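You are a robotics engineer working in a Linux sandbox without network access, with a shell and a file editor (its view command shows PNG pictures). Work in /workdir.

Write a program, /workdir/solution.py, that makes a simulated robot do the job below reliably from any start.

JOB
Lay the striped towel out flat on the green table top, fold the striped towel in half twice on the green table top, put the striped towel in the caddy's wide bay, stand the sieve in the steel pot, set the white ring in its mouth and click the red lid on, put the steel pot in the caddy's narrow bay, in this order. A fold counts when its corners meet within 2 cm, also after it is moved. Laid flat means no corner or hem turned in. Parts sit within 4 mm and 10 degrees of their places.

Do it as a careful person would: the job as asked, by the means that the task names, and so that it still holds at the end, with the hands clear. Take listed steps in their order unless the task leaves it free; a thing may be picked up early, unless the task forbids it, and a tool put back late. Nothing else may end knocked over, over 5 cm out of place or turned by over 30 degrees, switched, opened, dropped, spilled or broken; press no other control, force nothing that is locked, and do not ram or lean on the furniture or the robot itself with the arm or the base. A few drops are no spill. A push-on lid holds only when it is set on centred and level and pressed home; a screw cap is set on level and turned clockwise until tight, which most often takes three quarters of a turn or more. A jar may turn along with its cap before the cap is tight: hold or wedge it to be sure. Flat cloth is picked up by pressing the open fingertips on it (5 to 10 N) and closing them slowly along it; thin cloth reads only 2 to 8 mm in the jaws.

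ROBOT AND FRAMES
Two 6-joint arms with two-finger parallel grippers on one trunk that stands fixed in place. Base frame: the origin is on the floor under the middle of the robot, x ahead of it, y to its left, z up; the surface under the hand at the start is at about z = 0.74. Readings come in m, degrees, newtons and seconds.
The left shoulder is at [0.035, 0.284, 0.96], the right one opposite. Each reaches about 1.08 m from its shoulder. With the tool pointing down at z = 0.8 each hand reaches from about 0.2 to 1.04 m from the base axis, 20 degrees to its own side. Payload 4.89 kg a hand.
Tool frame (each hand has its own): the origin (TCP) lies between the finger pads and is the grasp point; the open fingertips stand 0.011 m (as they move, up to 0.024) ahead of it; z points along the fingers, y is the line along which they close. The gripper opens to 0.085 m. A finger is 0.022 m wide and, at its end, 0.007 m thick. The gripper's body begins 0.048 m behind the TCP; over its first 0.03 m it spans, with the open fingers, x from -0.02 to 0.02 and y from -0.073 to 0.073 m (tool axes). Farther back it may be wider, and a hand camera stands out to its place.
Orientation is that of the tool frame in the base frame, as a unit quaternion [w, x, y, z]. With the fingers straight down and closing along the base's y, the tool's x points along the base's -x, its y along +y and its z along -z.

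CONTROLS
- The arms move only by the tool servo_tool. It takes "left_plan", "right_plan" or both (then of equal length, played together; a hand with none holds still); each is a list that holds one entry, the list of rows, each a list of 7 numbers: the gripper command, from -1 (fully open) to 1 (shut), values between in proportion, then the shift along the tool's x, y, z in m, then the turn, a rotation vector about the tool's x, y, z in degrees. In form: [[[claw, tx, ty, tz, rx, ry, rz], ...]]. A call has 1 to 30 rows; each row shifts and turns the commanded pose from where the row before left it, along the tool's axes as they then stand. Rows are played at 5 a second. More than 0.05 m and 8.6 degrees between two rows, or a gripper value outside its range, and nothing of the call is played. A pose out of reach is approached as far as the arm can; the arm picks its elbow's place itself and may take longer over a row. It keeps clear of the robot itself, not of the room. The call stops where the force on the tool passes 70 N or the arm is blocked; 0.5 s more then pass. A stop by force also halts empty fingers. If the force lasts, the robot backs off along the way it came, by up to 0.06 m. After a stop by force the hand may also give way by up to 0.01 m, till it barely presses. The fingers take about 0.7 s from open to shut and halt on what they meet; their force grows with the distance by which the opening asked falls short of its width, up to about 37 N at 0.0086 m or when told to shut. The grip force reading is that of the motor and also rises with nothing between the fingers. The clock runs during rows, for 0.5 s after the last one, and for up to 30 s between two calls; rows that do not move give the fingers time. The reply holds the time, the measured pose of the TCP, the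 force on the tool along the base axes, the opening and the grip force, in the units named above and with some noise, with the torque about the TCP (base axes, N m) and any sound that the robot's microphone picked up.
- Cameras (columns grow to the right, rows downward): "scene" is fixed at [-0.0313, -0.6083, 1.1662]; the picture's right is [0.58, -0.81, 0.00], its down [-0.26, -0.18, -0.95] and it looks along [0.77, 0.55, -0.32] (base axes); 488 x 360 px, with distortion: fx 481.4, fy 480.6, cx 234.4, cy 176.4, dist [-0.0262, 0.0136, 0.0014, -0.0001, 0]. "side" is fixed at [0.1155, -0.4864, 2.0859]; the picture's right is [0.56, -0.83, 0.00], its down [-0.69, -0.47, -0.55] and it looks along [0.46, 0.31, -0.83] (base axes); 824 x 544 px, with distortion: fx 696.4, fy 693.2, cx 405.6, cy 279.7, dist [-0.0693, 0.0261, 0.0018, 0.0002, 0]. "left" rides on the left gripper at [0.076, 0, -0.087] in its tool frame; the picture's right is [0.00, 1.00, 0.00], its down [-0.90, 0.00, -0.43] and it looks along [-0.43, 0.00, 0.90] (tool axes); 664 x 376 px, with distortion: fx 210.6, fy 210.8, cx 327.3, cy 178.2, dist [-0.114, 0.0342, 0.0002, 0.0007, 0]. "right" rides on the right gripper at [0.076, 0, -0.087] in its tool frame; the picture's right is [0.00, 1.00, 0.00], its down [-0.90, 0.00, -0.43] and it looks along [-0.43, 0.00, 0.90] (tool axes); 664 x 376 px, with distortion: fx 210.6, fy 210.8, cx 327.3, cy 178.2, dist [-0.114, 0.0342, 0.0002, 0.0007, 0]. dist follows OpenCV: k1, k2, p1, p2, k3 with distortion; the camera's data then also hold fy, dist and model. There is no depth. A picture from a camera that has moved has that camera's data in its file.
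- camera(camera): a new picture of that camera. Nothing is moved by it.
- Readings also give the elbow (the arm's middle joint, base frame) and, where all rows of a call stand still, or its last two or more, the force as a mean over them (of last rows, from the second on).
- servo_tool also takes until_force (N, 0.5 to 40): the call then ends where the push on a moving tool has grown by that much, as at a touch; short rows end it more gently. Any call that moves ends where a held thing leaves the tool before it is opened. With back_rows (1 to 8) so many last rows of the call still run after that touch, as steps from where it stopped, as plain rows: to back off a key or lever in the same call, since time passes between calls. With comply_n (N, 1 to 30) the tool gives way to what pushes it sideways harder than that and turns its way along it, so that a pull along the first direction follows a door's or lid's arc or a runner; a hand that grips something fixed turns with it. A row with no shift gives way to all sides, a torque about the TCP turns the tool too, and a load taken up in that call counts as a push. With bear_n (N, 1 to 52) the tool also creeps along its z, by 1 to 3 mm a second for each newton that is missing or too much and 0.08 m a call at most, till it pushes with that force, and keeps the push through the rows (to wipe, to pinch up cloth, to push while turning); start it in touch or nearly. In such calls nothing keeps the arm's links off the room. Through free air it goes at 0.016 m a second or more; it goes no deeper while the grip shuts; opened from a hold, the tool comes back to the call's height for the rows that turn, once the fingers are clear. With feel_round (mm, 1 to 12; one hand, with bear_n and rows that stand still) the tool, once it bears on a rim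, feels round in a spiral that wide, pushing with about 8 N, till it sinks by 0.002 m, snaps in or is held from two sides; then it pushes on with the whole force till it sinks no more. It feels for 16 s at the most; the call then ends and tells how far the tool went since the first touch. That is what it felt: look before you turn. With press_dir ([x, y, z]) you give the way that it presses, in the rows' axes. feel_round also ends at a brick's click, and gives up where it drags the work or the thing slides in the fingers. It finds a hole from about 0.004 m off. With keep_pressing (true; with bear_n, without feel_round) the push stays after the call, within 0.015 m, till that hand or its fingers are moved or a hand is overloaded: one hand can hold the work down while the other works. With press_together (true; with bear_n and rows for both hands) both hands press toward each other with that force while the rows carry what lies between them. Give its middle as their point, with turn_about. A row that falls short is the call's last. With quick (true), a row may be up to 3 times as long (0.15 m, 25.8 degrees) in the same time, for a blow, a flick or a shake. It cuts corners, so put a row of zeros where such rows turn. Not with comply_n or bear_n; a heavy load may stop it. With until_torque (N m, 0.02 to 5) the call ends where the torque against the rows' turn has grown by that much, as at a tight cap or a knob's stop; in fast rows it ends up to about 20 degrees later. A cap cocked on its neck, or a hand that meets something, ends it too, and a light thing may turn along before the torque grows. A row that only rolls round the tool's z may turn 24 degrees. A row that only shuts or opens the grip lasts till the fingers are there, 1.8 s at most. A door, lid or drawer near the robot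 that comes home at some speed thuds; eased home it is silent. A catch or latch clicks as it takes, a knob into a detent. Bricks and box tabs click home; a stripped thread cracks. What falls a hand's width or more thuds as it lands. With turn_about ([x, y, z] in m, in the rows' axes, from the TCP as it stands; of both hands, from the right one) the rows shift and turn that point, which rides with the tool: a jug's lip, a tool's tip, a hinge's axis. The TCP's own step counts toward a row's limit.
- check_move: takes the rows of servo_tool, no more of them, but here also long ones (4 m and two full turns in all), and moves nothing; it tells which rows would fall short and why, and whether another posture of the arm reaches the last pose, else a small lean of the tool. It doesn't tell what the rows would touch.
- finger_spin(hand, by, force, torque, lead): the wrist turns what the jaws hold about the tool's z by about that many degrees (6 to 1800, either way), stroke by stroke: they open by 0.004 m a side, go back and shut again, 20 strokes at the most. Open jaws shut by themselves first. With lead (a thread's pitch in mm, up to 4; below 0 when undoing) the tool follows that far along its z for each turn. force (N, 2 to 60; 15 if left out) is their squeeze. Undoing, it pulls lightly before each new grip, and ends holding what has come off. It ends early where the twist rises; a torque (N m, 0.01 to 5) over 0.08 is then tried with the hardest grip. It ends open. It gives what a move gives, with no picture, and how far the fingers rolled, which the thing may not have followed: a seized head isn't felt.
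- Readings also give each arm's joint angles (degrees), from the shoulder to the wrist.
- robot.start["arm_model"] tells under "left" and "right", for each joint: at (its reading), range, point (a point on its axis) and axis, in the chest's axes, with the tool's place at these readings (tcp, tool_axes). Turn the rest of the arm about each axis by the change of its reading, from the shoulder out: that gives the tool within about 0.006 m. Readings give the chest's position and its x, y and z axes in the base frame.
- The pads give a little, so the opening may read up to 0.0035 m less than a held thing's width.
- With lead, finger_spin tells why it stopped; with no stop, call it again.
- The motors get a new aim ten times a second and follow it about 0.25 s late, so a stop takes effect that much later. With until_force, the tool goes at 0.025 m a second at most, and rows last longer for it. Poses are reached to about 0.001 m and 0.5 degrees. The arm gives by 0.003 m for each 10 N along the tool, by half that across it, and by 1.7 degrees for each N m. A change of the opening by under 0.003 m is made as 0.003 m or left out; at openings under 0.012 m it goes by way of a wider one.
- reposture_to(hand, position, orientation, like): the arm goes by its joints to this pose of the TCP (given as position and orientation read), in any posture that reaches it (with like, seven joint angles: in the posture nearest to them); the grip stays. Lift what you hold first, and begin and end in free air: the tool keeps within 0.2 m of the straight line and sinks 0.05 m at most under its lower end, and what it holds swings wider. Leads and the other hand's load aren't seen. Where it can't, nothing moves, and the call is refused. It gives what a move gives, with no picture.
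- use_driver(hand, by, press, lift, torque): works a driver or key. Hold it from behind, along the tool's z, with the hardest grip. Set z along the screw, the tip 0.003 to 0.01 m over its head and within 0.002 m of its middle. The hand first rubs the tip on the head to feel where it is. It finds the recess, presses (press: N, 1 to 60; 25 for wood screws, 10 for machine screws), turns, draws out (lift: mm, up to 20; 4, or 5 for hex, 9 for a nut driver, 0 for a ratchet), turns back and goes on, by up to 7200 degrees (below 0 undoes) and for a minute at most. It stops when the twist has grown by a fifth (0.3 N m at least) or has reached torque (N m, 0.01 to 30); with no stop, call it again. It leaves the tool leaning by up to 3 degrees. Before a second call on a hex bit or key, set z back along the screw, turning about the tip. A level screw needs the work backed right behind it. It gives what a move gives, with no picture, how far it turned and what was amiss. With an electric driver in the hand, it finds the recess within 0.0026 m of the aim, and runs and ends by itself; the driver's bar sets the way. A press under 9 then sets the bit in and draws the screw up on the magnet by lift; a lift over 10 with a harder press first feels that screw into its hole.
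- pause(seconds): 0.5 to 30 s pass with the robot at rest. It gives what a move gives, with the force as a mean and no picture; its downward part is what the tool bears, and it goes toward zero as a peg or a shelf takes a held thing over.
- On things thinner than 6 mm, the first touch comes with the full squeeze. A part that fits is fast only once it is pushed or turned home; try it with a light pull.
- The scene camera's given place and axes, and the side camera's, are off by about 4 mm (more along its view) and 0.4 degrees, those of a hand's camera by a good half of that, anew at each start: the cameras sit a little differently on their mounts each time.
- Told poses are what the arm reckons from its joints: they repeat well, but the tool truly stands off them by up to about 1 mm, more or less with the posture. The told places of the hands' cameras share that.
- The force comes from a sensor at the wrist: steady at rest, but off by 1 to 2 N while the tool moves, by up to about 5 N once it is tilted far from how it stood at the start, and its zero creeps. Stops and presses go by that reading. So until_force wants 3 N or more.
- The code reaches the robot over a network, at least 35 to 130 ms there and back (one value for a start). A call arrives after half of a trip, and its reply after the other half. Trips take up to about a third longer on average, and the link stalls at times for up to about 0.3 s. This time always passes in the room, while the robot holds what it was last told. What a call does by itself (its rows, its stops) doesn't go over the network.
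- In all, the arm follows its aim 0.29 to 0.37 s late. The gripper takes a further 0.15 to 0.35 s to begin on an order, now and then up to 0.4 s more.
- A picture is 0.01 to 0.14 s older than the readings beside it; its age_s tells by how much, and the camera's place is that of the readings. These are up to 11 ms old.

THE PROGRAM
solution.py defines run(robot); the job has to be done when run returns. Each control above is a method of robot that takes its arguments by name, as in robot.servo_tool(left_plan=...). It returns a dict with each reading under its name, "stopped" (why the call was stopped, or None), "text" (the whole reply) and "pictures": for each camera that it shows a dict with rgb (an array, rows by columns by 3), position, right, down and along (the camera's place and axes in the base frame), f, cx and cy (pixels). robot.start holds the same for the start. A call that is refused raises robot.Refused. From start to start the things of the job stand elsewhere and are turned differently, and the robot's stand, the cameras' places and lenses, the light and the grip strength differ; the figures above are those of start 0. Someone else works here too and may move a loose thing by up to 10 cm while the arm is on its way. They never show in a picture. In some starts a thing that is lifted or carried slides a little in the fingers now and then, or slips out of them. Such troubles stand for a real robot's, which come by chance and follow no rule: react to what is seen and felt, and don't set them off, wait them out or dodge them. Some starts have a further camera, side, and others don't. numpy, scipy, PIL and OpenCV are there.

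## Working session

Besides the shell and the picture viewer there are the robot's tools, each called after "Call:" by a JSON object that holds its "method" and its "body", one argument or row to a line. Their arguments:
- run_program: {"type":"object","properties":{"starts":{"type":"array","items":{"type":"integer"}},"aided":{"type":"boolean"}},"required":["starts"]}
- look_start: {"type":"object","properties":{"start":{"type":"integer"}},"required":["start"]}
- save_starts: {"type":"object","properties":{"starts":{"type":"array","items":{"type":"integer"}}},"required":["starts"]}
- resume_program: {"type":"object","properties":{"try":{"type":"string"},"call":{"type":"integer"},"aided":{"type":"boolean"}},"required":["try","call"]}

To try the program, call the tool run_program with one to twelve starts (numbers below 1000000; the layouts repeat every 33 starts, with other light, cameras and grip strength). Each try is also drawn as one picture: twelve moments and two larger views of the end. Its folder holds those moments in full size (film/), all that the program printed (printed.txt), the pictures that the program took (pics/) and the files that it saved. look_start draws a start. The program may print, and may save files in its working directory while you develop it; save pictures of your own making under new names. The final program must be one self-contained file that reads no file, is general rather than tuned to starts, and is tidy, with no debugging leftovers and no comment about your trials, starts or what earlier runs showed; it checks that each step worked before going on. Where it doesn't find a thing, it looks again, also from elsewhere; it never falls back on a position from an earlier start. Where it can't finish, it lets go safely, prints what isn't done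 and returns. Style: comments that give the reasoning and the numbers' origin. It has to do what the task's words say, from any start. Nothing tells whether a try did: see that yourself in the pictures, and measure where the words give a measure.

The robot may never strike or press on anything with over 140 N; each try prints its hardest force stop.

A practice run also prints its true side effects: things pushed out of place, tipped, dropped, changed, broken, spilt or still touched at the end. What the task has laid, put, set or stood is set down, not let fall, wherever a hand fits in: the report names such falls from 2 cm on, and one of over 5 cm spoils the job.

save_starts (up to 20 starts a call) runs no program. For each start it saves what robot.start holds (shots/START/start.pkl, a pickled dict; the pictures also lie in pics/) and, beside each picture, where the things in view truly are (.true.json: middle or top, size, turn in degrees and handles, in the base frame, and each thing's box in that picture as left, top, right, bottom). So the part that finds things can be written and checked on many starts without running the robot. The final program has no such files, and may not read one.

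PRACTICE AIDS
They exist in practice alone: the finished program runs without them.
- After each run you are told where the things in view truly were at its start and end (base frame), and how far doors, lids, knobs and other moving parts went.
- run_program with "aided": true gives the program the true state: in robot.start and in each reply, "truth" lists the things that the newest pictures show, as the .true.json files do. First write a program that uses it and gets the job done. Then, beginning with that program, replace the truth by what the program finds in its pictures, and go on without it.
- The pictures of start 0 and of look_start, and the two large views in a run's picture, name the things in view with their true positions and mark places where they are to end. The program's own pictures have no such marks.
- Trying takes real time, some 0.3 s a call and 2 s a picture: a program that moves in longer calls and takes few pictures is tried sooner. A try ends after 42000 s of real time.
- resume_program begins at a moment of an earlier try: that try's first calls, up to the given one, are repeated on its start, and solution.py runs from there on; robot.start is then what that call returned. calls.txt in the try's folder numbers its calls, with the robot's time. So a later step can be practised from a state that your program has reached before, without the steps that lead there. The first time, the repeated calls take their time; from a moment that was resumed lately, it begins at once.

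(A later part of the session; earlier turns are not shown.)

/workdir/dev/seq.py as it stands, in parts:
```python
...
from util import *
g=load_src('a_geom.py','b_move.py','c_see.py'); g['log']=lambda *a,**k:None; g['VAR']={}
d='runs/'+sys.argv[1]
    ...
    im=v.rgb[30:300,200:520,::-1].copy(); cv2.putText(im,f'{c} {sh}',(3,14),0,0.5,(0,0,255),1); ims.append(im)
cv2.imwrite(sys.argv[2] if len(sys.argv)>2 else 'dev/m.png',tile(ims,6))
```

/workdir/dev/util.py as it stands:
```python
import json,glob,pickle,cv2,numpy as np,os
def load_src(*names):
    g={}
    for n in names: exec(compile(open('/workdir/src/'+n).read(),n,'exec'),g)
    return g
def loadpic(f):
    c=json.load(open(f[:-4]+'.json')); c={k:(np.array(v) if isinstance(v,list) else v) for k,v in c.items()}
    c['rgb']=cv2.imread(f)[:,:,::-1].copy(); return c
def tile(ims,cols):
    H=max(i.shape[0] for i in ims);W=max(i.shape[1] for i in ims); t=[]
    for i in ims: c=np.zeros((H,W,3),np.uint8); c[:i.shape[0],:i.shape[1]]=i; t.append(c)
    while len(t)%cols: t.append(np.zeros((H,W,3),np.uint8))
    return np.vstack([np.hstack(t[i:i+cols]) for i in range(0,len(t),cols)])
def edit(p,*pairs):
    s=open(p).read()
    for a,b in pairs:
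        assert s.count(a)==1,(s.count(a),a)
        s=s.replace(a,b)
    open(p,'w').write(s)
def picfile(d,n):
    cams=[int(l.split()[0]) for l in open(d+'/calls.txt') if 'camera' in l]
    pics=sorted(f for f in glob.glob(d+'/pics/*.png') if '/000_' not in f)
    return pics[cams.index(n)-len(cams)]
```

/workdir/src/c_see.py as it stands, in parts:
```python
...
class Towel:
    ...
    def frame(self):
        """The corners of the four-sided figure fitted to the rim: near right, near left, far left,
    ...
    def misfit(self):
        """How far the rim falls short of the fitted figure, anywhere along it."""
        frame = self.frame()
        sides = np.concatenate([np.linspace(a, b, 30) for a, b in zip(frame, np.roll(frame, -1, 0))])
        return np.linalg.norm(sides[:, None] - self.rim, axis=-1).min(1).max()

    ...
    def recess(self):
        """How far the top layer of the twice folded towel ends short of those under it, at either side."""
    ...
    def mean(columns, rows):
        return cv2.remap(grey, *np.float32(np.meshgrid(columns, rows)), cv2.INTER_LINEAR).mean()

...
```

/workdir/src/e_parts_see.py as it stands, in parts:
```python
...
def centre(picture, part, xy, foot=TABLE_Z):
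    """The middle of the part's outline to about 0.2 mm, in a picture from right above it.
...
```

View /workdir/dev/m375.png

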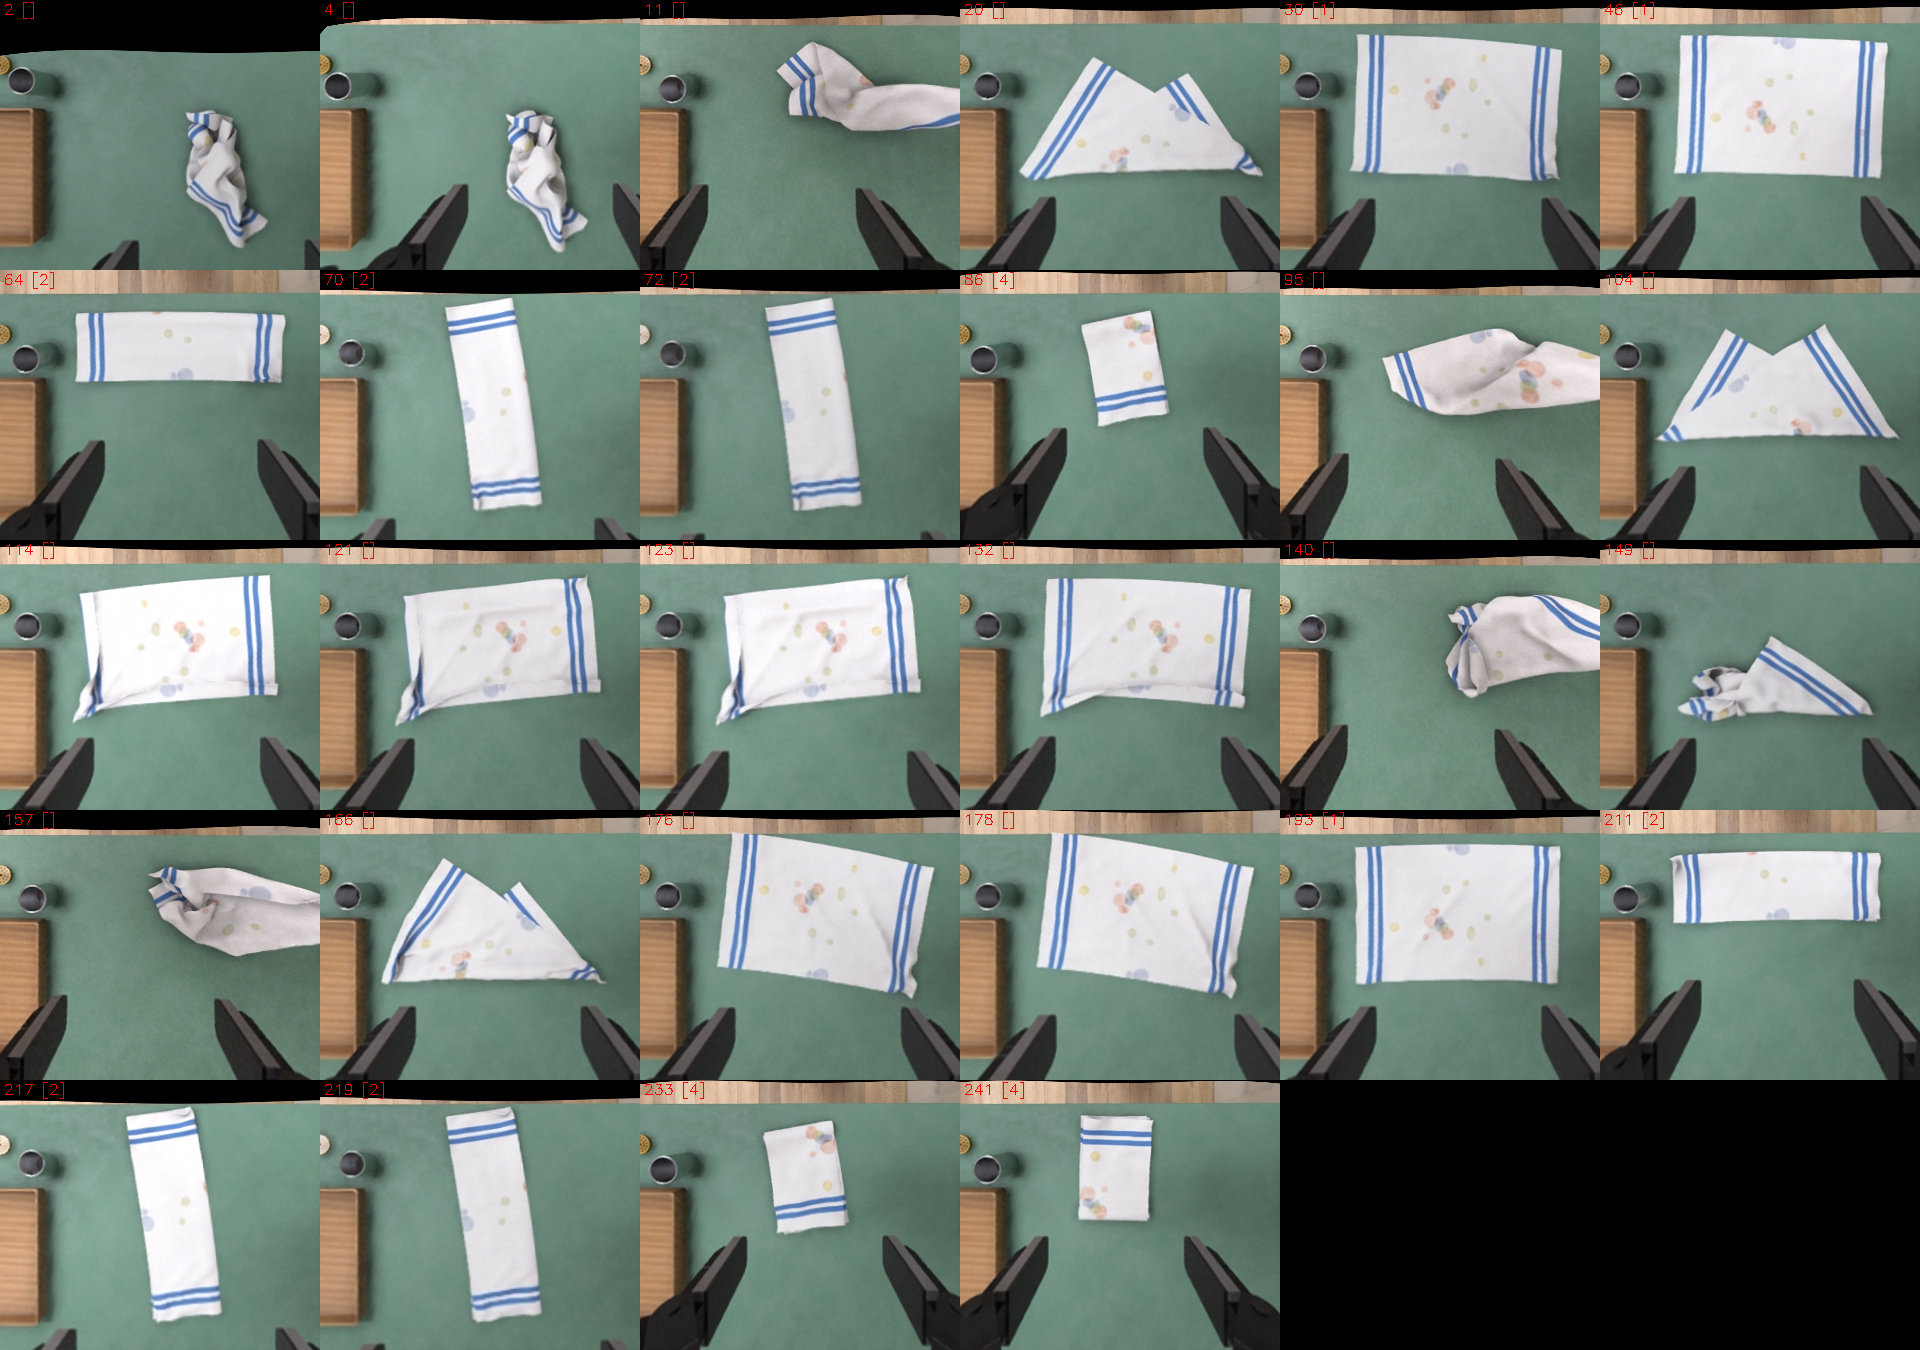

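View /workdir/dev/m376.png

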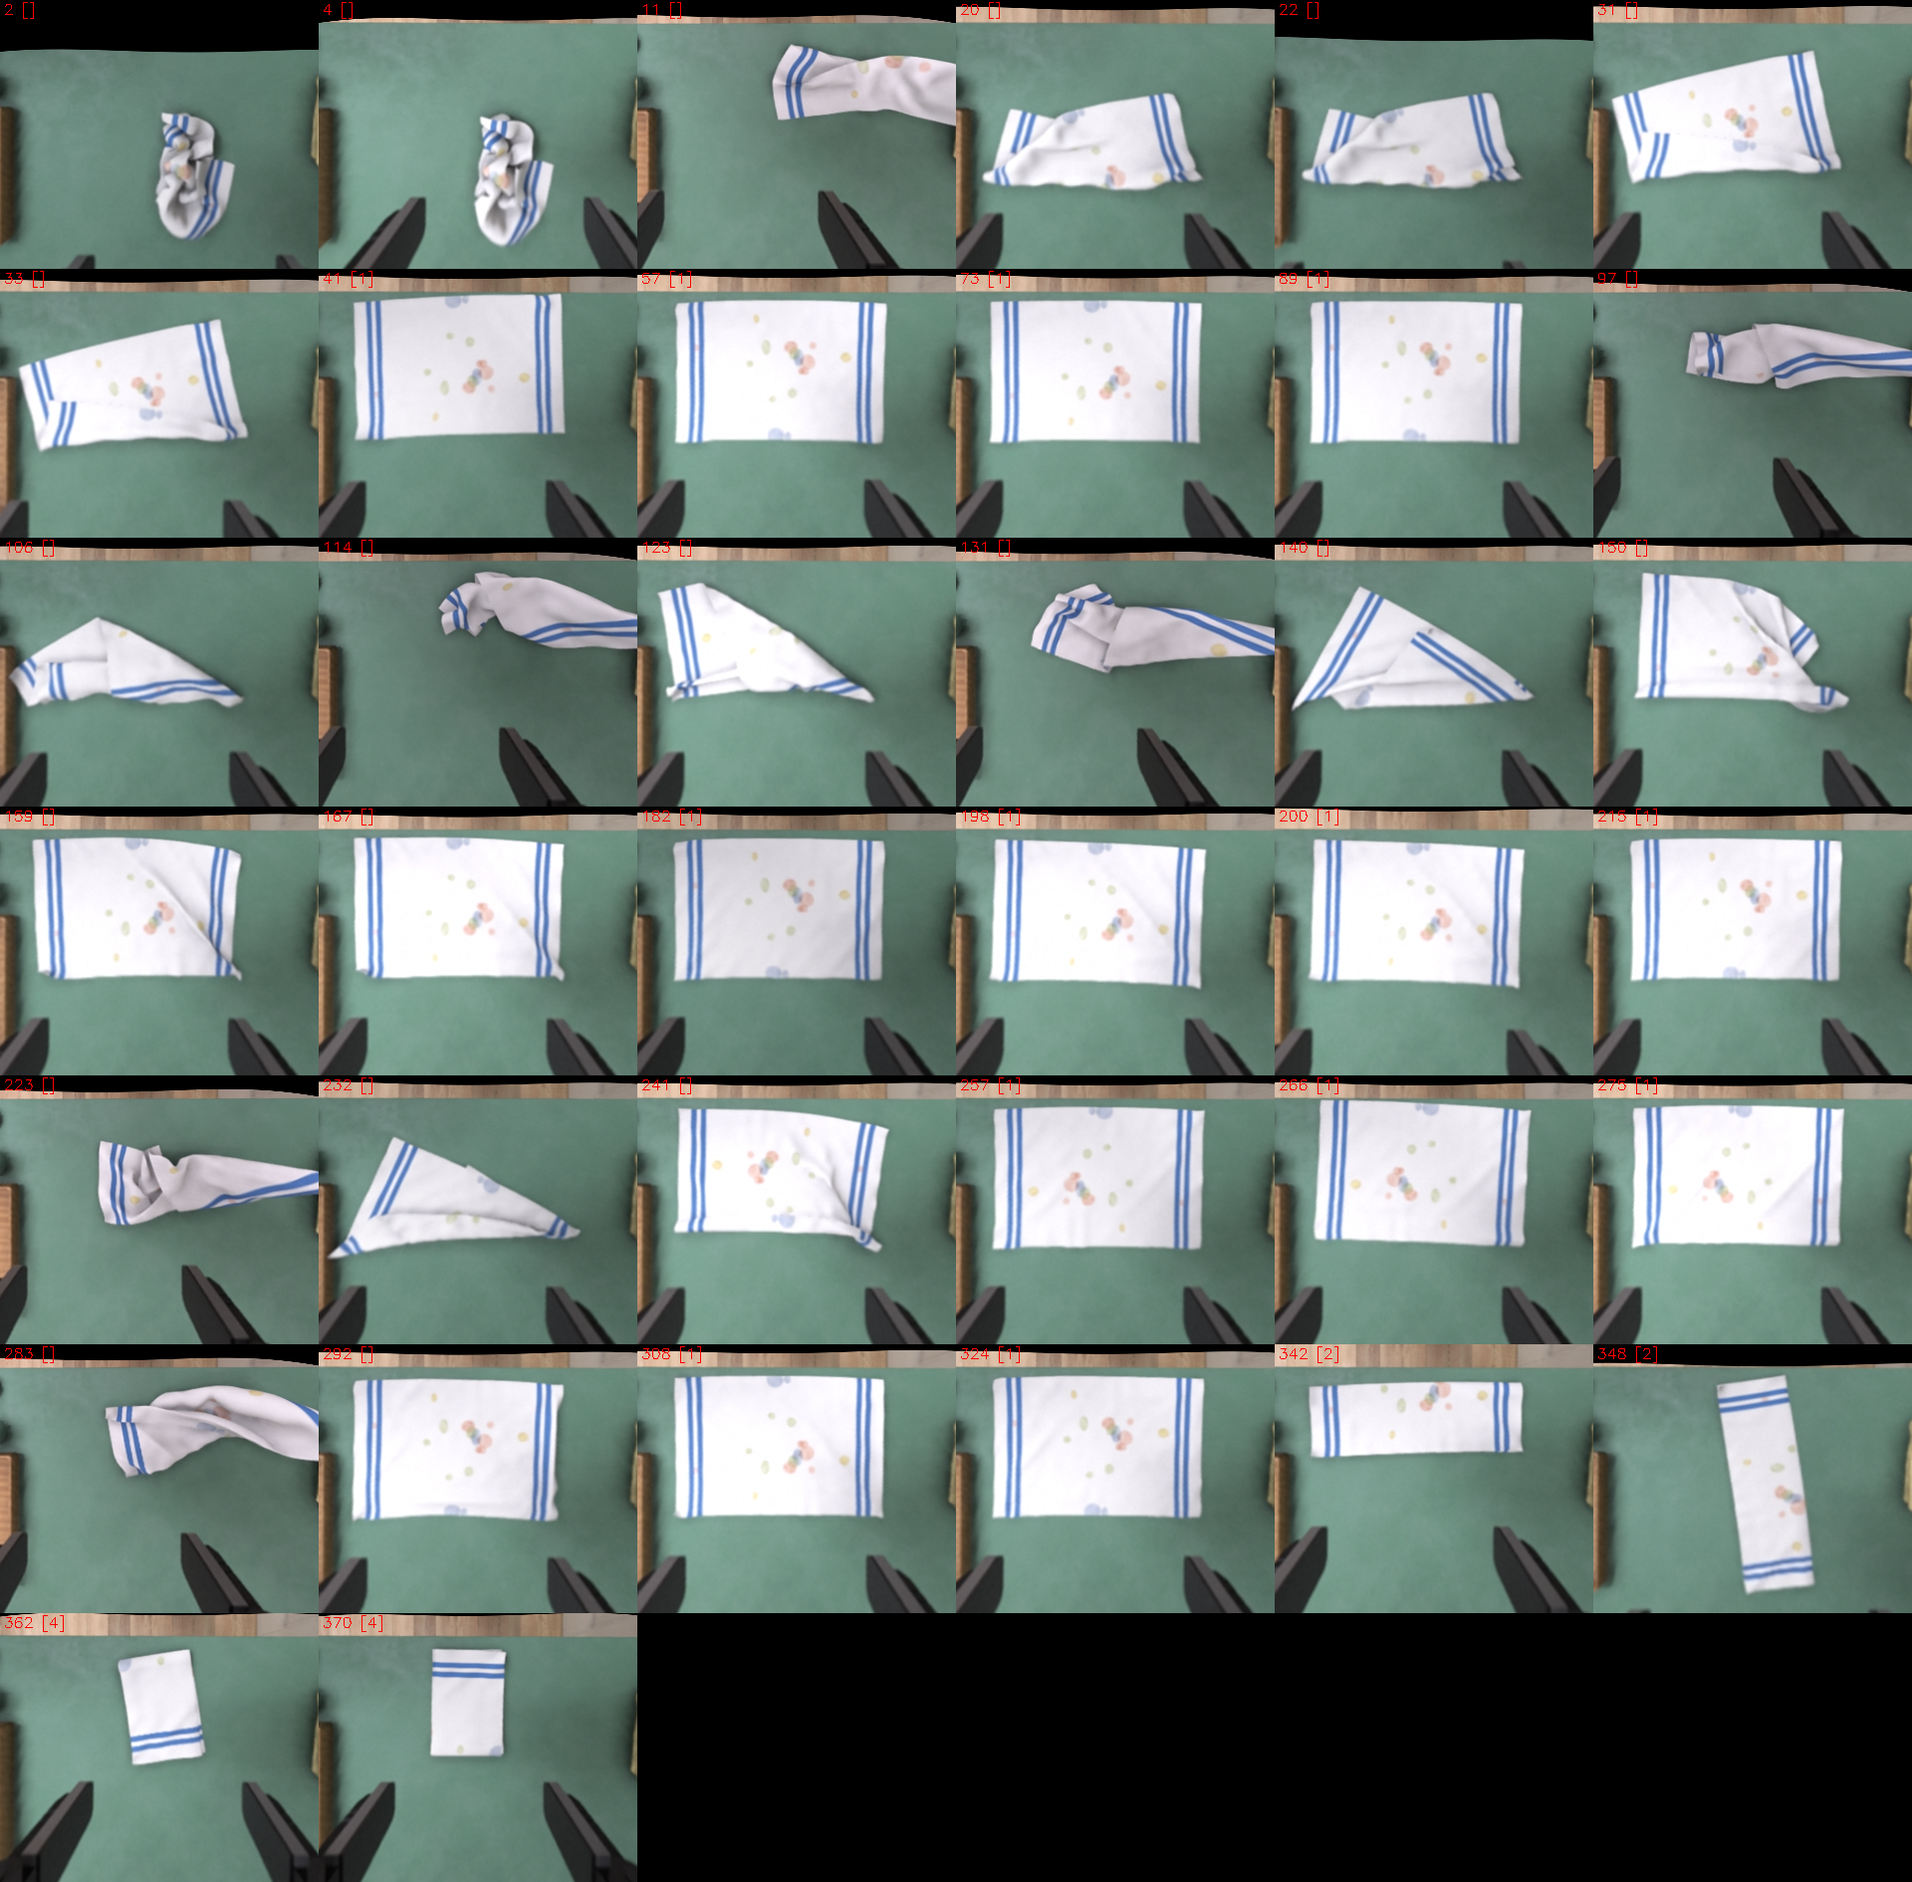

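```bash
cd /workdir && cat > dev/endz.py <<'E'
"""zoomed pictures of the last folds: python3 dev/endz.py RUN_startN call call ..."""
import sys; sys.path.insert(0,'/workdir/dev')
from util import *
g=load_src('a_geom.py','b_move.py','c_see.py'); g['log']=lambda *a,**k:None; g['VAR']={}
d='runs/'+sys.argv[1]; lo,hi=int(sys.argv[2]),int(sys.argv[3])
ims=[]
for l in open(d+'/calls.txt'):
    c=int(l.split()[0])
    if 'camera' not in l or not lo<=c<=hi: continue
    f=picfile(d,c); p=loadpic(f); im=p['rgb'][:,:,::-1].copy()
    cv2.putText(im,f'{c} {f[-12:]} z={p["position"][2]:.2f}',(3,18),0,0.6,(0,0,255),1); ims.append(im)
cv2.imwrite('dev/m.png',tile(ims,3))
E
python3 dev/endz.py 053_start375 218 262; awk '$1>=218 && $1<=262' runs/053_start375/calls.txt | grep camera | tr '\n' ';'
```

```text
219 474.9 s camera;221 477.3 s camera;229 494.9 s camera;233 502.5 s camera;235 504.3 s camera;241 518.6 s camera;244 522.2 s camera;246 523.7 s camera;248 526.2 s camera;259 556.2 s camera;261 557.6 s camera;
```

View /workdir/dev/m.png

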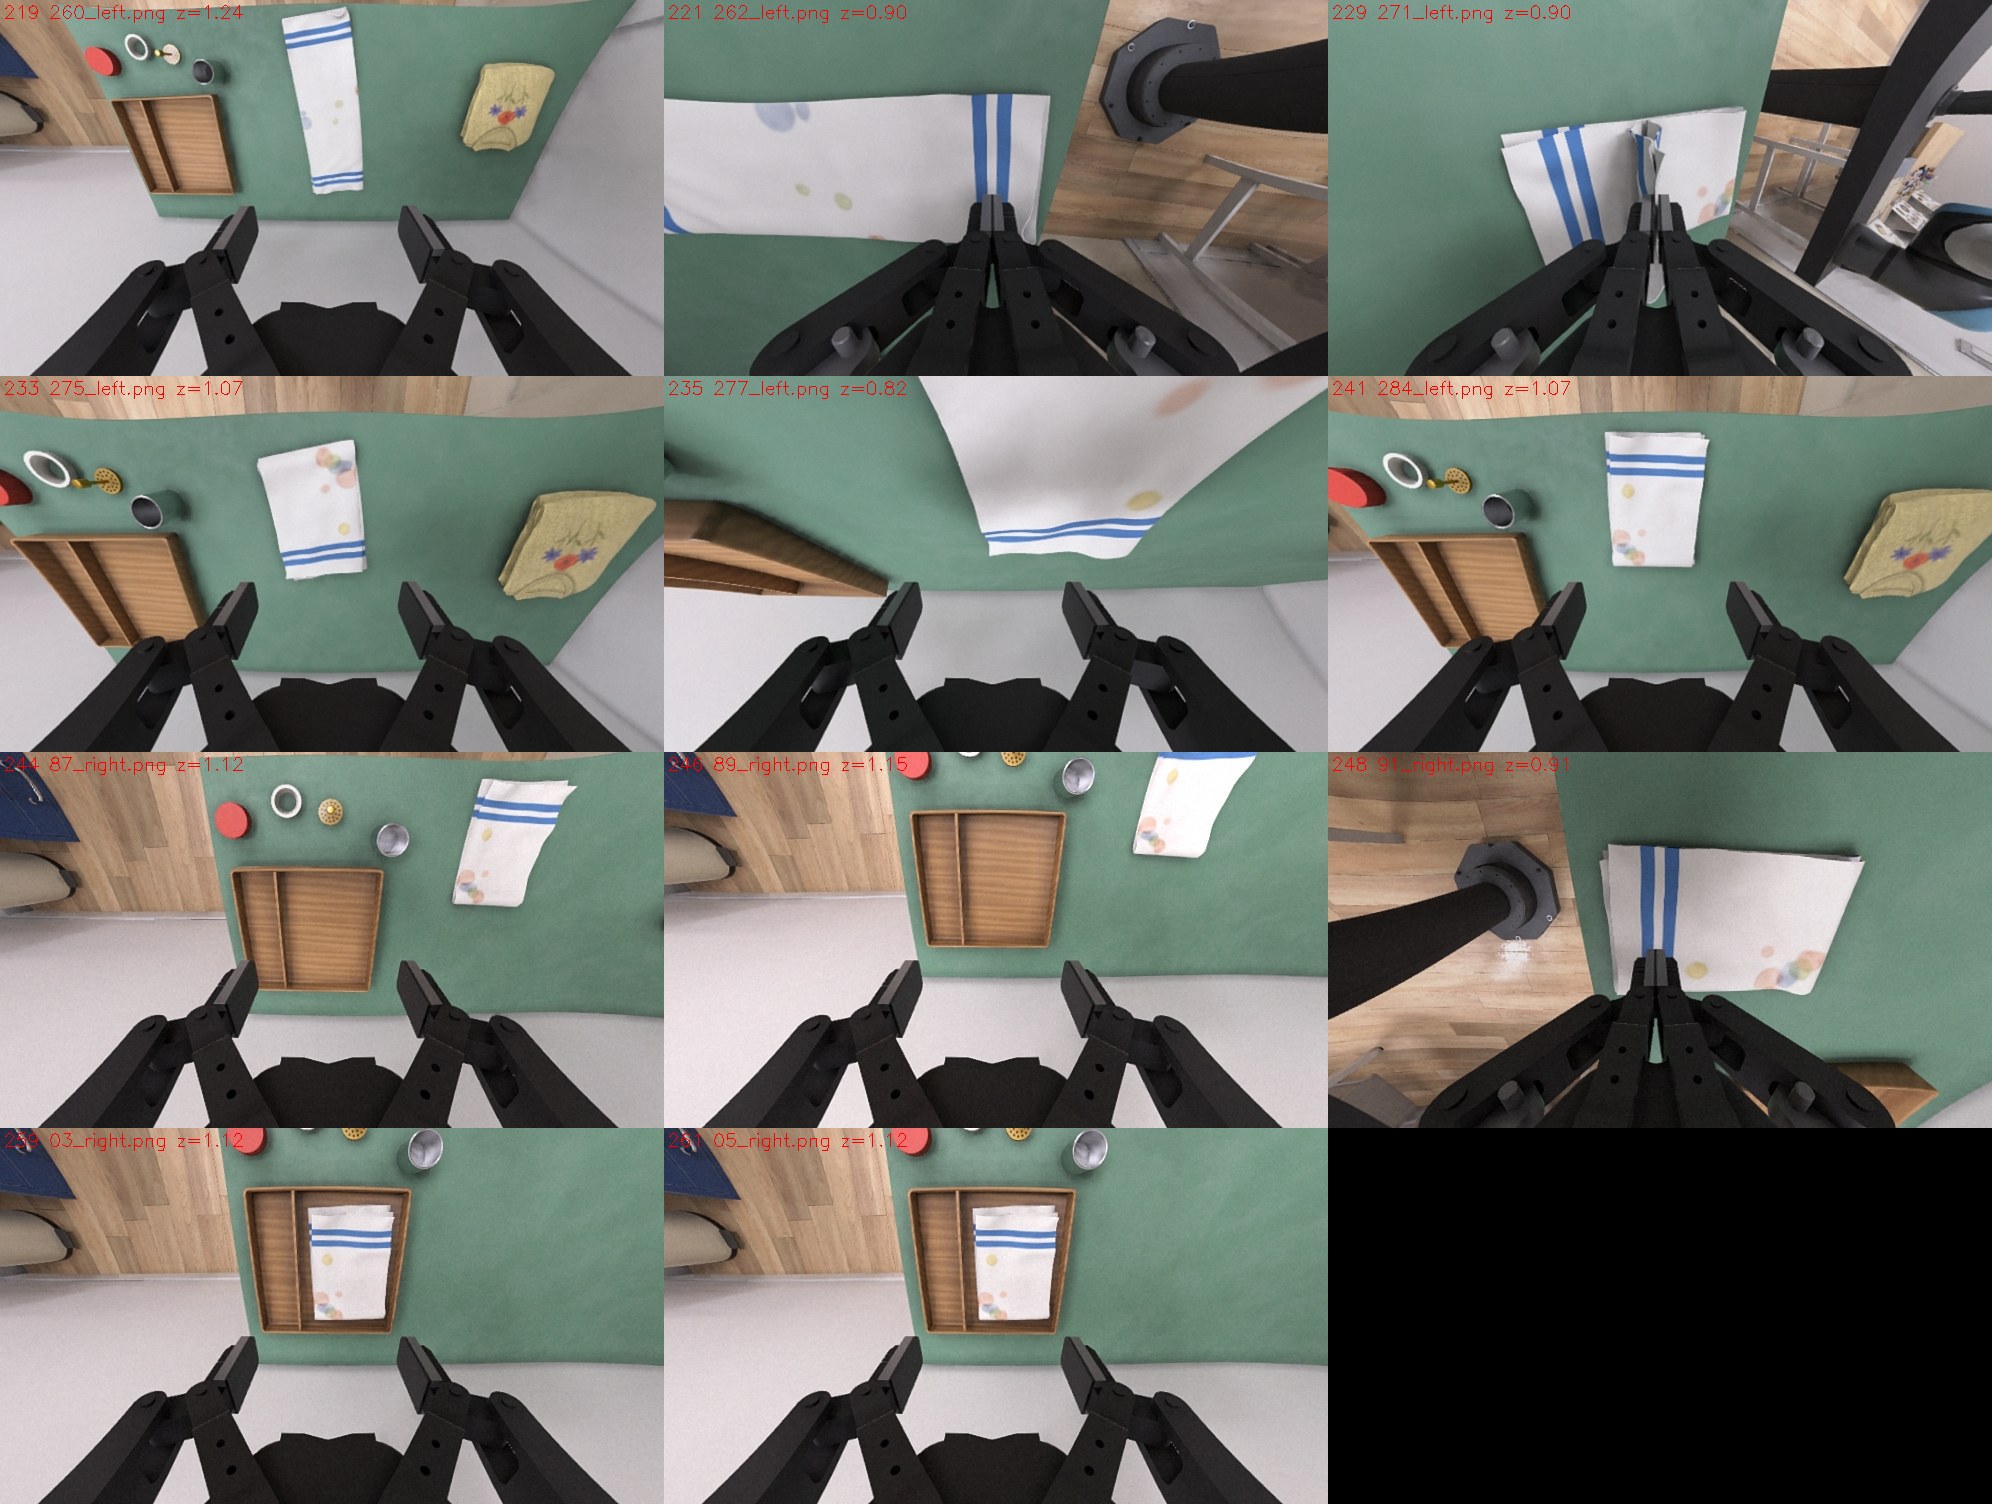

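```bash
cd /workdir && cat dev/story.py | head -50; ls runs | sed 's/_.*//' | uniq -c | tail -22 | tr '\n' ' '; grep -n "FOLD2\|TURNED2\|STOWED" -B4 runs/052_start363/log.txt | cut -c1-220
```

```text
# story.py RUN [starts]: one compact line of events per start
import sys,glob,re,ast,numpy as np
run=sys.argv[1]
for d in sorted(glob.glob(f'runs/{run}_start*'),key=lambda d:int(d.split('start')[-1])):
    s=d.split('start')[-1]
    if sys.argv[2:] and s not in sys.argv[2:]: continue
    out=[];t=0;dd=None;shape=None;n=0
    for l in open(d+'/log.txt'):
        w=l.split()
        if not w: continue
        m=re.match(r'\[(\d+)\] t=([\d.]+)',l)
        if m:
            t=float(m[2]);n=m[1]
            if 'left the tool' in l: out.append('slip')
            if 'out of reach' in l: out.append('REACH')
            if re.search('blocked|70 N|force on the tool',l): out.append('BLOCK')
        if l.startswith('{') and 'redo' in l: out.append('(redo)')
        m=re.search(r'd01,23,03,12,02,13 (\[.*\])',l)
        if m: dd=ast.literal_eval(m[1])
        if w[0]=='hang': out.append('H')
        if w[0]=='hem': out.append('f' if w[1]=='faces' else 'p')
        if w[0]=='fetch': out.append('FETCH')
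        if w[0]=='edge': out.append('e')
        if w[0]=='FLAT': out.append(f'\n     FLAT[{n}]@{t:.0f}')
        if w[0]=='FOLD1': out.append(f'F1[{n}]{dd[:2] if dd else ""}')
        if w[0]=='TURNED': out.append('T')
        if w[0] in('FOLD2','TURNED2','STOWED'): out.append(f'{w[0]}[{n}]({max(dd) if dd else ""})'+(w[1] if w[0]=='STOWED' else ''))
        if w[0] in('DONE','TROUBLE'): out.append(l.strip()+f'@{t:.0f}')
    print(s,' '.join(out))
      1 032      12 033       1 034       1 035       1 036      12 037      12 038       1 039       6 040       1 041       1 042       1 043      10 044       6 045       1 046       1 047       1 048      12 049       1 050       1 051      12 052      12 053 183-[99] t=165.3 +2.4 8 rows {'quick': True} | l [0.7377, 0.1946, 0.9786] e=[-2.3, -0.1, -1.4] F=[0.1, -0.3, -0.3] w=0.0853 | r [0.6195, -0.25, 1.0192] e=[-0.5, 0.0, -0.8] F=[0.3, -0.5, 0.2] w=0.0853
184-[100] cam left
185-   TRUE [[0.864, 0.13, 0.747], [0.862, 0.129, 0.745], [0.867, 0.135, 0.747], [0.867, 0.131, 0.742]] open 0.26 top 0.761 d01,23,03,12,02,13 [3, 6, 6, 8, 6, 6]
186-shape? 2 [0.1369, 0.1402, 0.2067, 0.2075] 0.0049 0.0054
187:FOLD2
--
198-[106] t=179.3 +1.3 3 rows  | l [0.7377, 0.1504, 0.8169] e=[-0.8, 0.3, -1.1] F=[-0.1, -0.1, -0.9] w=0.0691
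199-[107] t=181.4 +2.1 7 rows {'quick': True} | l [0.7394, 0.1502, 0.9794] e=[-0.6, 0.2, -0.6] F=[-0.5, -0.7, -0.7] w=0.0853 | r [0.6195, -0.2501, 1.0192] e=[-0.5, -0.1, -0.8] F=[0.4, -0.5, 0.1] w=0.0853
200-[108] cam left
201-   TRUE [[0.64, 0.221, 0.747], [0.642, 0.222, 0.745], [0.636, 0.217, 0.747], [0.638, 0.22, 0.742]] open 0.26 top 0.758 d01,23,03,12,02,13 [3, 6, 5, 8, 6, 5]
202:TURNED2 169.3423
--
243-   TRUE [[0.807, -0.144, 0.752], [0.808, -0.142, 0.751], [0.801, -0.147, 0.753], [0.804, -0.144, 0.747]] open 0.26 top 0.764 d01,23,03,12,02,13 [2, 7, 6, 9, 7, 6]
244-caddy 0.002
245-caddy [0.905, -0.249] [-0.0, -1.0] [0.0, 0.0, 0.6937000155448914, 0.0]
246-shape? 4 [0.1327, 0.1364, 0.2029, 0.2068] 0.0065 0.0069
247:STOWED True
```

```bash
cd /workdir && cat > dev/stage.py <<'E'
"""offsets of the top pair of corners against the bottom pair, by stage (along = toward the hems)"""
import sys,glob,re,ast,numpy as np
rows=[]
for run in sys.argv[1:]:
  for d in sorted(glob.glob(f'runs/{run}_start*')):
    try: L=open(d+'/log.txt').read().splitlines()
    except: continue
    C=None;st={};sh=None;hh=None;grip=None;slid=0
    for l in L:
        m=re.match(r'\s+TRUE (\[\[.*?\]\])',l)
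        if m: C=np.array(ast.literal_eval(m[1]))
        if l.startswith('shape?'): sh=l
        if l.startswith('height'): hh=float(l.split()[1])
        w=l.split()
        if w and w[0] in('FOLD2','TURNED2','STOWED') and C is not None:
            if w[0]=='FOLD2': st={}
            st[w[0]]=(C,float(sh.split()[-1]))
            if w[0]=='STOWED' and len(st)==3 and np.ptp(C,axis=0).max()<0.05:
                c=st['FOLD2'][0]
                order=[0,1,2,3]
                top=[0,1] if c[:2,2].mean()>c[2:,2].mean() else [3,2]
                bot=[3,2] if top[0]==0 else [0,1]
                out=[]
                for k,u in(('FOLD2',np.array([0.99,0.14])),('TURNED2',np.array([-1,0.])),('STOWED',np.array([-1,0.]))):
                    c=st[k][0]; v=np.array([-u[1],u[0]]); e=c[top,:2].mean(0)-c[bot,:2].mean(0)
                    out+= [e@u*1000,e@v*1000,np.ptp(c[:,2])*1000,1000*max(np.linalg.norm(a-b) for a in c for b in c),st[k][1]*1000]
                rows.append(out); print(d[5:],' | '.join(' '.join(f'{x:5.1f}' for x in out[i:i+5]) for i in(0,5,10)),'h',hh)
r=np.array(rows); print('mean',r.mean(0).round(1)); print('sd  ',r.std(0).round(1)); print('change along in stow',(r[:,10]-r[:,5]).mean().round(1),(r[:,10]-r[:,5]).std().round(1),'turn',(r[:,5]-r[:,0]).mean().round(1),(r[:,5]-r[:,0]).std().round(1))
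E
echo "           along side dz max recess"; python3 dev/stage.py 037 049 052
```

```text
           along side dz max recess
037_start330   2.2   1.2  10.0  10.4   3.3 |   2.0   3.0  10.0  10.9   3.3 |   0.5  -1.0  11.0  11.7   5.3 h 0.0113
037_start332   1.2   1.3  10.0  10.0   3.5 |   1.5   2.0   9.0   9.1   3.5 |   1.0   2.0  10.0  11.2   3.0 h 0.0107
037_start333   6.2  -2.4  11.0  23.2   2.9 |   6.5  -1.0  13.0  22.2   2.9 |   3.5  -4.0  13.0  21.9   7.0 h 0.0133
037_start334  -2.4   0.8   6.0   7.7   3.2 |  -2.5   1.0   6.0   7.1   3.2 |  -3.5   0.5   7.0  10.3   5.1 h 0.0105
037_start335   0.7   1.4   9.0  10.9   3.9 |   0.5   2.0   8.0   9.9   3.9 |  -0.5   2.0   9.0  10.8   2.8 h 0.0109
037_start336   6.1   0.2  10.0  10.6   4.0 |   6.0  -0.5  10.0  10.8   4.0 |   4.5  -2.0   9.0  10.0   2.9 h 0.0111
037_start337   5.9   2.2   5.0   8.3   2.1 |   6.0   2.5   5.0   8.1   2.1 |   4.5   0.0   5.0   7.1   2.7 h 0.0069
037_start338  -1.4  -2.8   7.0   8.3   4.7 |  -1.5  -2.5   6.0   7.8   4.7 |  -3.0  -2.0   7.0   7.9   2.8 h 0.0119
037_start339  -2.0  -3.7  10.0  11.9   3.5 |  -1.5  -3.5  10.0  11.4   3.5 |  -4.5  -5.0   9.0  11.8   6.9 h 0.0128
037_start341   0.1  -3.0   7.0   8.3   3.8 |   0.0  -2.5   7.0   7.9   3.8 |  -1.0  -2.0   7.0   7.3   2.7 h 0.0092
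049_start200  -0.6  -0.4   8.0   8.6   5.9 |  -0.5   0.0   8.0   8.8   5.9 |  -2.0  -2.5   9.0  10.5   3.2 h 0.0099
049_start215  -2.5  -3.7   6.0   6.8   5.1 |  -2.5  -3.0   6.0   6.7   5.1 |  -4.0  -5.0   5.0   9.3   5.0 h 0.0113
049_start217  -2.5  -0.1   5.0   8.1   3.8 |  -2.5   0.0   5.0   7.1   3.8 |  -7.5  -6.0   5.0  17.9   9.2 h 0.0105
049_start277  -1.8  -2.3   6.0   9.0   3.6 |  -2.0  -2.0   6.0   8.8   3.6 |  -2.0  -2.5   5.0   9.3   4.9 h 0.0073
049_start282  -1.8  -1.8   9.0   9.9   4.7 |  -1.5  -1.0   9.0   9.5   4.7 |  -2.0  -3.5   9.0   9.5   4.9 h 0.0117
049_start283   1.8   1.8   3.0   5.9   2.9 |   2.0   2.5   3.0   6.5   2.9 |   1.0   1.5   3.0   5.8   3.2 h 0.0126
049_start322  -6.4  -6.2  18.0  19.1   4.9 |  -6.5  -5.0  18.0  18.8   4.9 |  -6.0  -6.5  16.0  18.0   5.1 h 0.0165
049_start328 -13.5   4.4   7.0  26.9   5.2 | -12.5   7.0   7.0  27.8   5.2 | -12.5   6.0   7.0  25.1   5.6 h 0.0116
049_start331  -3.0  -3.1  17.0  18.0   5.6 |  -2.5  -2.5  15.0  15.6   5.6 |  -3.0  -4.0  12.0  13.2   2.5 h 0.0168
049_start333  -0.1  -0.5   4.0   5.0   4.3 |   0.5   0.5   4.0   4.5   4.3 |  -0.5   0.0   4.0   4.6   3.3 h 0.0069
049_start336   0.8  -1.6   3.0   5.9   5.1 |   0.5  -1.0   3.0   5.4   5.1 |  -2.0  -1.0   4.0   5.9   2.6 h 0.0103
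049_start340  -1.0   3.7   8.0   8.8   3.1 |   0.0   5.0   6.0   8.4   3.1 |  -1.5   3.5   8.0   8.7   3.7 h 0.0132
052_start354  -2.4  -2.7   5.0   6.4   2.6 |  -3.0  -2.0   5.0   5.9   2.6 |  -4.0  -3.0   5.0   7.5   7.0 h 0.0127
052_start355   2.7   1.1   8.0   9.2   6.2 |   3.5   2.0   7.0   8.8   6.2 |   3.0   0.0   8.0   9.5   0.8 h 0.0151
052_start356   0.5   3.5  10.0  10.8   3.4 |   1.0   4.5  10.0  11.7   3.4 |   1.0   2.5   9.0   9.8   6.8 h 0.0151
052_start357  -2.6  -4.2   3.0   7.3   2.3 |  -3.0  -4.0   3.0   7.3   2.3 |  -4.0  -6.5   2.0  12.8   3.0 h 0.0106
052_start358  -4.9  -2.8  13.0  14.9   3.2 |  -5.0  -3.0  13.0  14.8   3.2 |  -5.5  -4.5  13.0  15.1   6.8 h 0.0154
052_start359   5.7   1.2   7.0  10.5   4.4 |   6.5   1.0   6.0  11.0   4.4 |   4.5   0.5   6.0  11.2   4.9 h 0.0112
052_start360  -0.4  -3.0   6.0   6.8   4.6 |   0.0  -2.5   6.0   6.8   4.6 |  -2.5  -3.0   7.0   8.2   4.9 h 0.0119
052_start361  -3.8  -5.5   4.0   9.5   3.9 |  -4.0  -5.0   4.0   9.8   3.9 |  -5.0  -6.5   3.0  11.2   4.6 h 0.0099
052_start362   1.8  -1.8   9.0  10.0   8.8 |   2.0  -2.0   6.0  10.0   8.8 |   0.0  -4.0   5.0  10.5   9.0 h 0.0118
052_start363  -4.5  -2.9   5.0   8.1   5.4 |  -4.0  -3.0   5.0   8.1   5.4 |  -5.0  -2.5   6.0   8.8   6.9 h 0.0104
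052_start364  -0.8   1.6  15.0  15.1   2.8 |   0.0   1.5  15.0  15.0   2.8 |   1.5   0.5  14.0  14.4   3.0 h 0.0167
052_start365  -3.8  -2.0   4.0   5.8   4.1 |  -4.0  -1.5   5.0   6.5   4.1 |  -5.0  -3.5   5.0   8.7   5.0 h 0.011
mean [-0.8 -0.9  7.9 10.5  4.1 -0.6 -0.4  7.6 10.3  4.1 -1.8 -1.8  7.6 11.
  4.6]
sd   [3.8 2.6 3.7 4.8 1.3 3.8 2.8 3.6 4.8 1.3 3.7 3.  3.3 4.3 1.9]
change along in stow -1.2 1.1 turn 0.2 0.4
```

```bash
cd /workdir && cat > dev/incaddy.py <<'E'
"""what the program measures of the folds in unaided runs"""
import sys; sys.path.insert(0,'/workdir/dev')
from util import *
g=load_src('a_geom.py','b_move.py','c_see.py'); g['log']=lambda *a,**k:None; g['VAR']={}
ims=[]
for d in sorted(glob.glob('runs/'+sys.argv[1]+'_start*')):
    cams=[int(l.split()[0]) for l in open(d+'/calls.txt') if 'camera' in l]
    out=[];last=None;done=False
    for c in cams:
        f=picfile(d,c); p=loadpic(f); z=p['position'][2]
        if 0.80<z<0.84 and last is not None:
            out.append(f'h{g["height_at"](p,last.frame()[3])*1000:.1f}'); continue
        if z<1.03: continue
        right='right' in f
        v=g['Map'](p,0.753 if right else 0.748); t=g['Towel'](v)
        if not t.found or not t.whole: continue
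        fr=t.frame(); s=np.sort(np.linalg.norm(fr-np.roll(fr,-1,0),axis=1))
        if s[3]>0.24 or s[0]<0.115: continue
        inc=t.centre[1]<-0.05
        if right and not inc: continue
        last=t
        if inc and done: continue
        out.append(f'[{c}{"C" if inc else ""} {s[:2].mean()*1000:.0f}x{s[2:].mean()*1000:.0f} m{t.misfit()*1000:.0f} r{t.recess()*1000:.1f}]')
        done=inc
        if inc:
            v=g['Map'](p,0.753,(t.centre[0]-0.13,t.centre[0]-0.02,t.centre[1]-0.09,t.centre[1]+0.09),0.0004); im=v.rgb[:,:,::-1].copy(); cv2.putText(im,d[-3:],(3,18),0,0.6,(0,0,255),1); ims.append(im)
    print(d[-3:],' '.join(out))
cv2.imwrite('dev/m.png',tile(ims,4))
E
python3 dev/incaddy.py 053
```

```text
366 [149 141x211 m6 r5.1] h9.3 [157 140x210 m4 r3.0] [173C 135x203 m4 r4.6]
367 [140 142x211 m8 r5.9] h12.7 [148 142x210 m4 r3.0] [164C 137x204 m3 r2.9]
368 [87 139x210 m4 r3.7] h11.9 [95 138x212 m3 r1.1] [111C 133x205 m3 r0.6]
369 [88 140x212 m5 r5.2] h15.4 [96 140x213 m3 r2.8] [112C 137x209 m5 r2.9]
370 [87 141x209 m9 r2.0] h3.5 [95 141x211 m7 r2.4] [111C 136x207 m4 r3.6]
371 [88 142x215 m4 r4.5] h11.4 [96 141x218 m5 r2.6] [112C 135x209 m5 r0.7]
372 [88 140x210 m5 r3.6] h14.7 [96 139x208 m3 r2.7] [112C 135x203 m5 r0.9]
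373 [86 141x210 m3 r2.9] h14.1 [94 140x210 m4 r2.7] [110C 135x203 m4 r2.3]
374 [84 141x205 m6 r2.5] h23.6 [156 140x206 m5 r2.5] h10.3 [164 140x207 m3 r4.7] [180C 137x205 m6 r6.9]
375 [86 139x204 m4 r4.1] h15.1 [233 139x206 m5 r6.1] h10.0 [241 140x206 m6 r6.7] [259C 135x203 m9 r15.3]
376 [362 144x213 m6 r6.1] h14.3 [370 144x212 m5 r4.9] [386C 138x204 m4 r5.0]
377 [84 142x205 m5 r6.1] h18.7 [93 142x202 m4 r5.6] [225 139x205 m4 r2.5] h7.6 [233 138x206 m4 r5.0] [249C 136x202 m7 r10.9]
```

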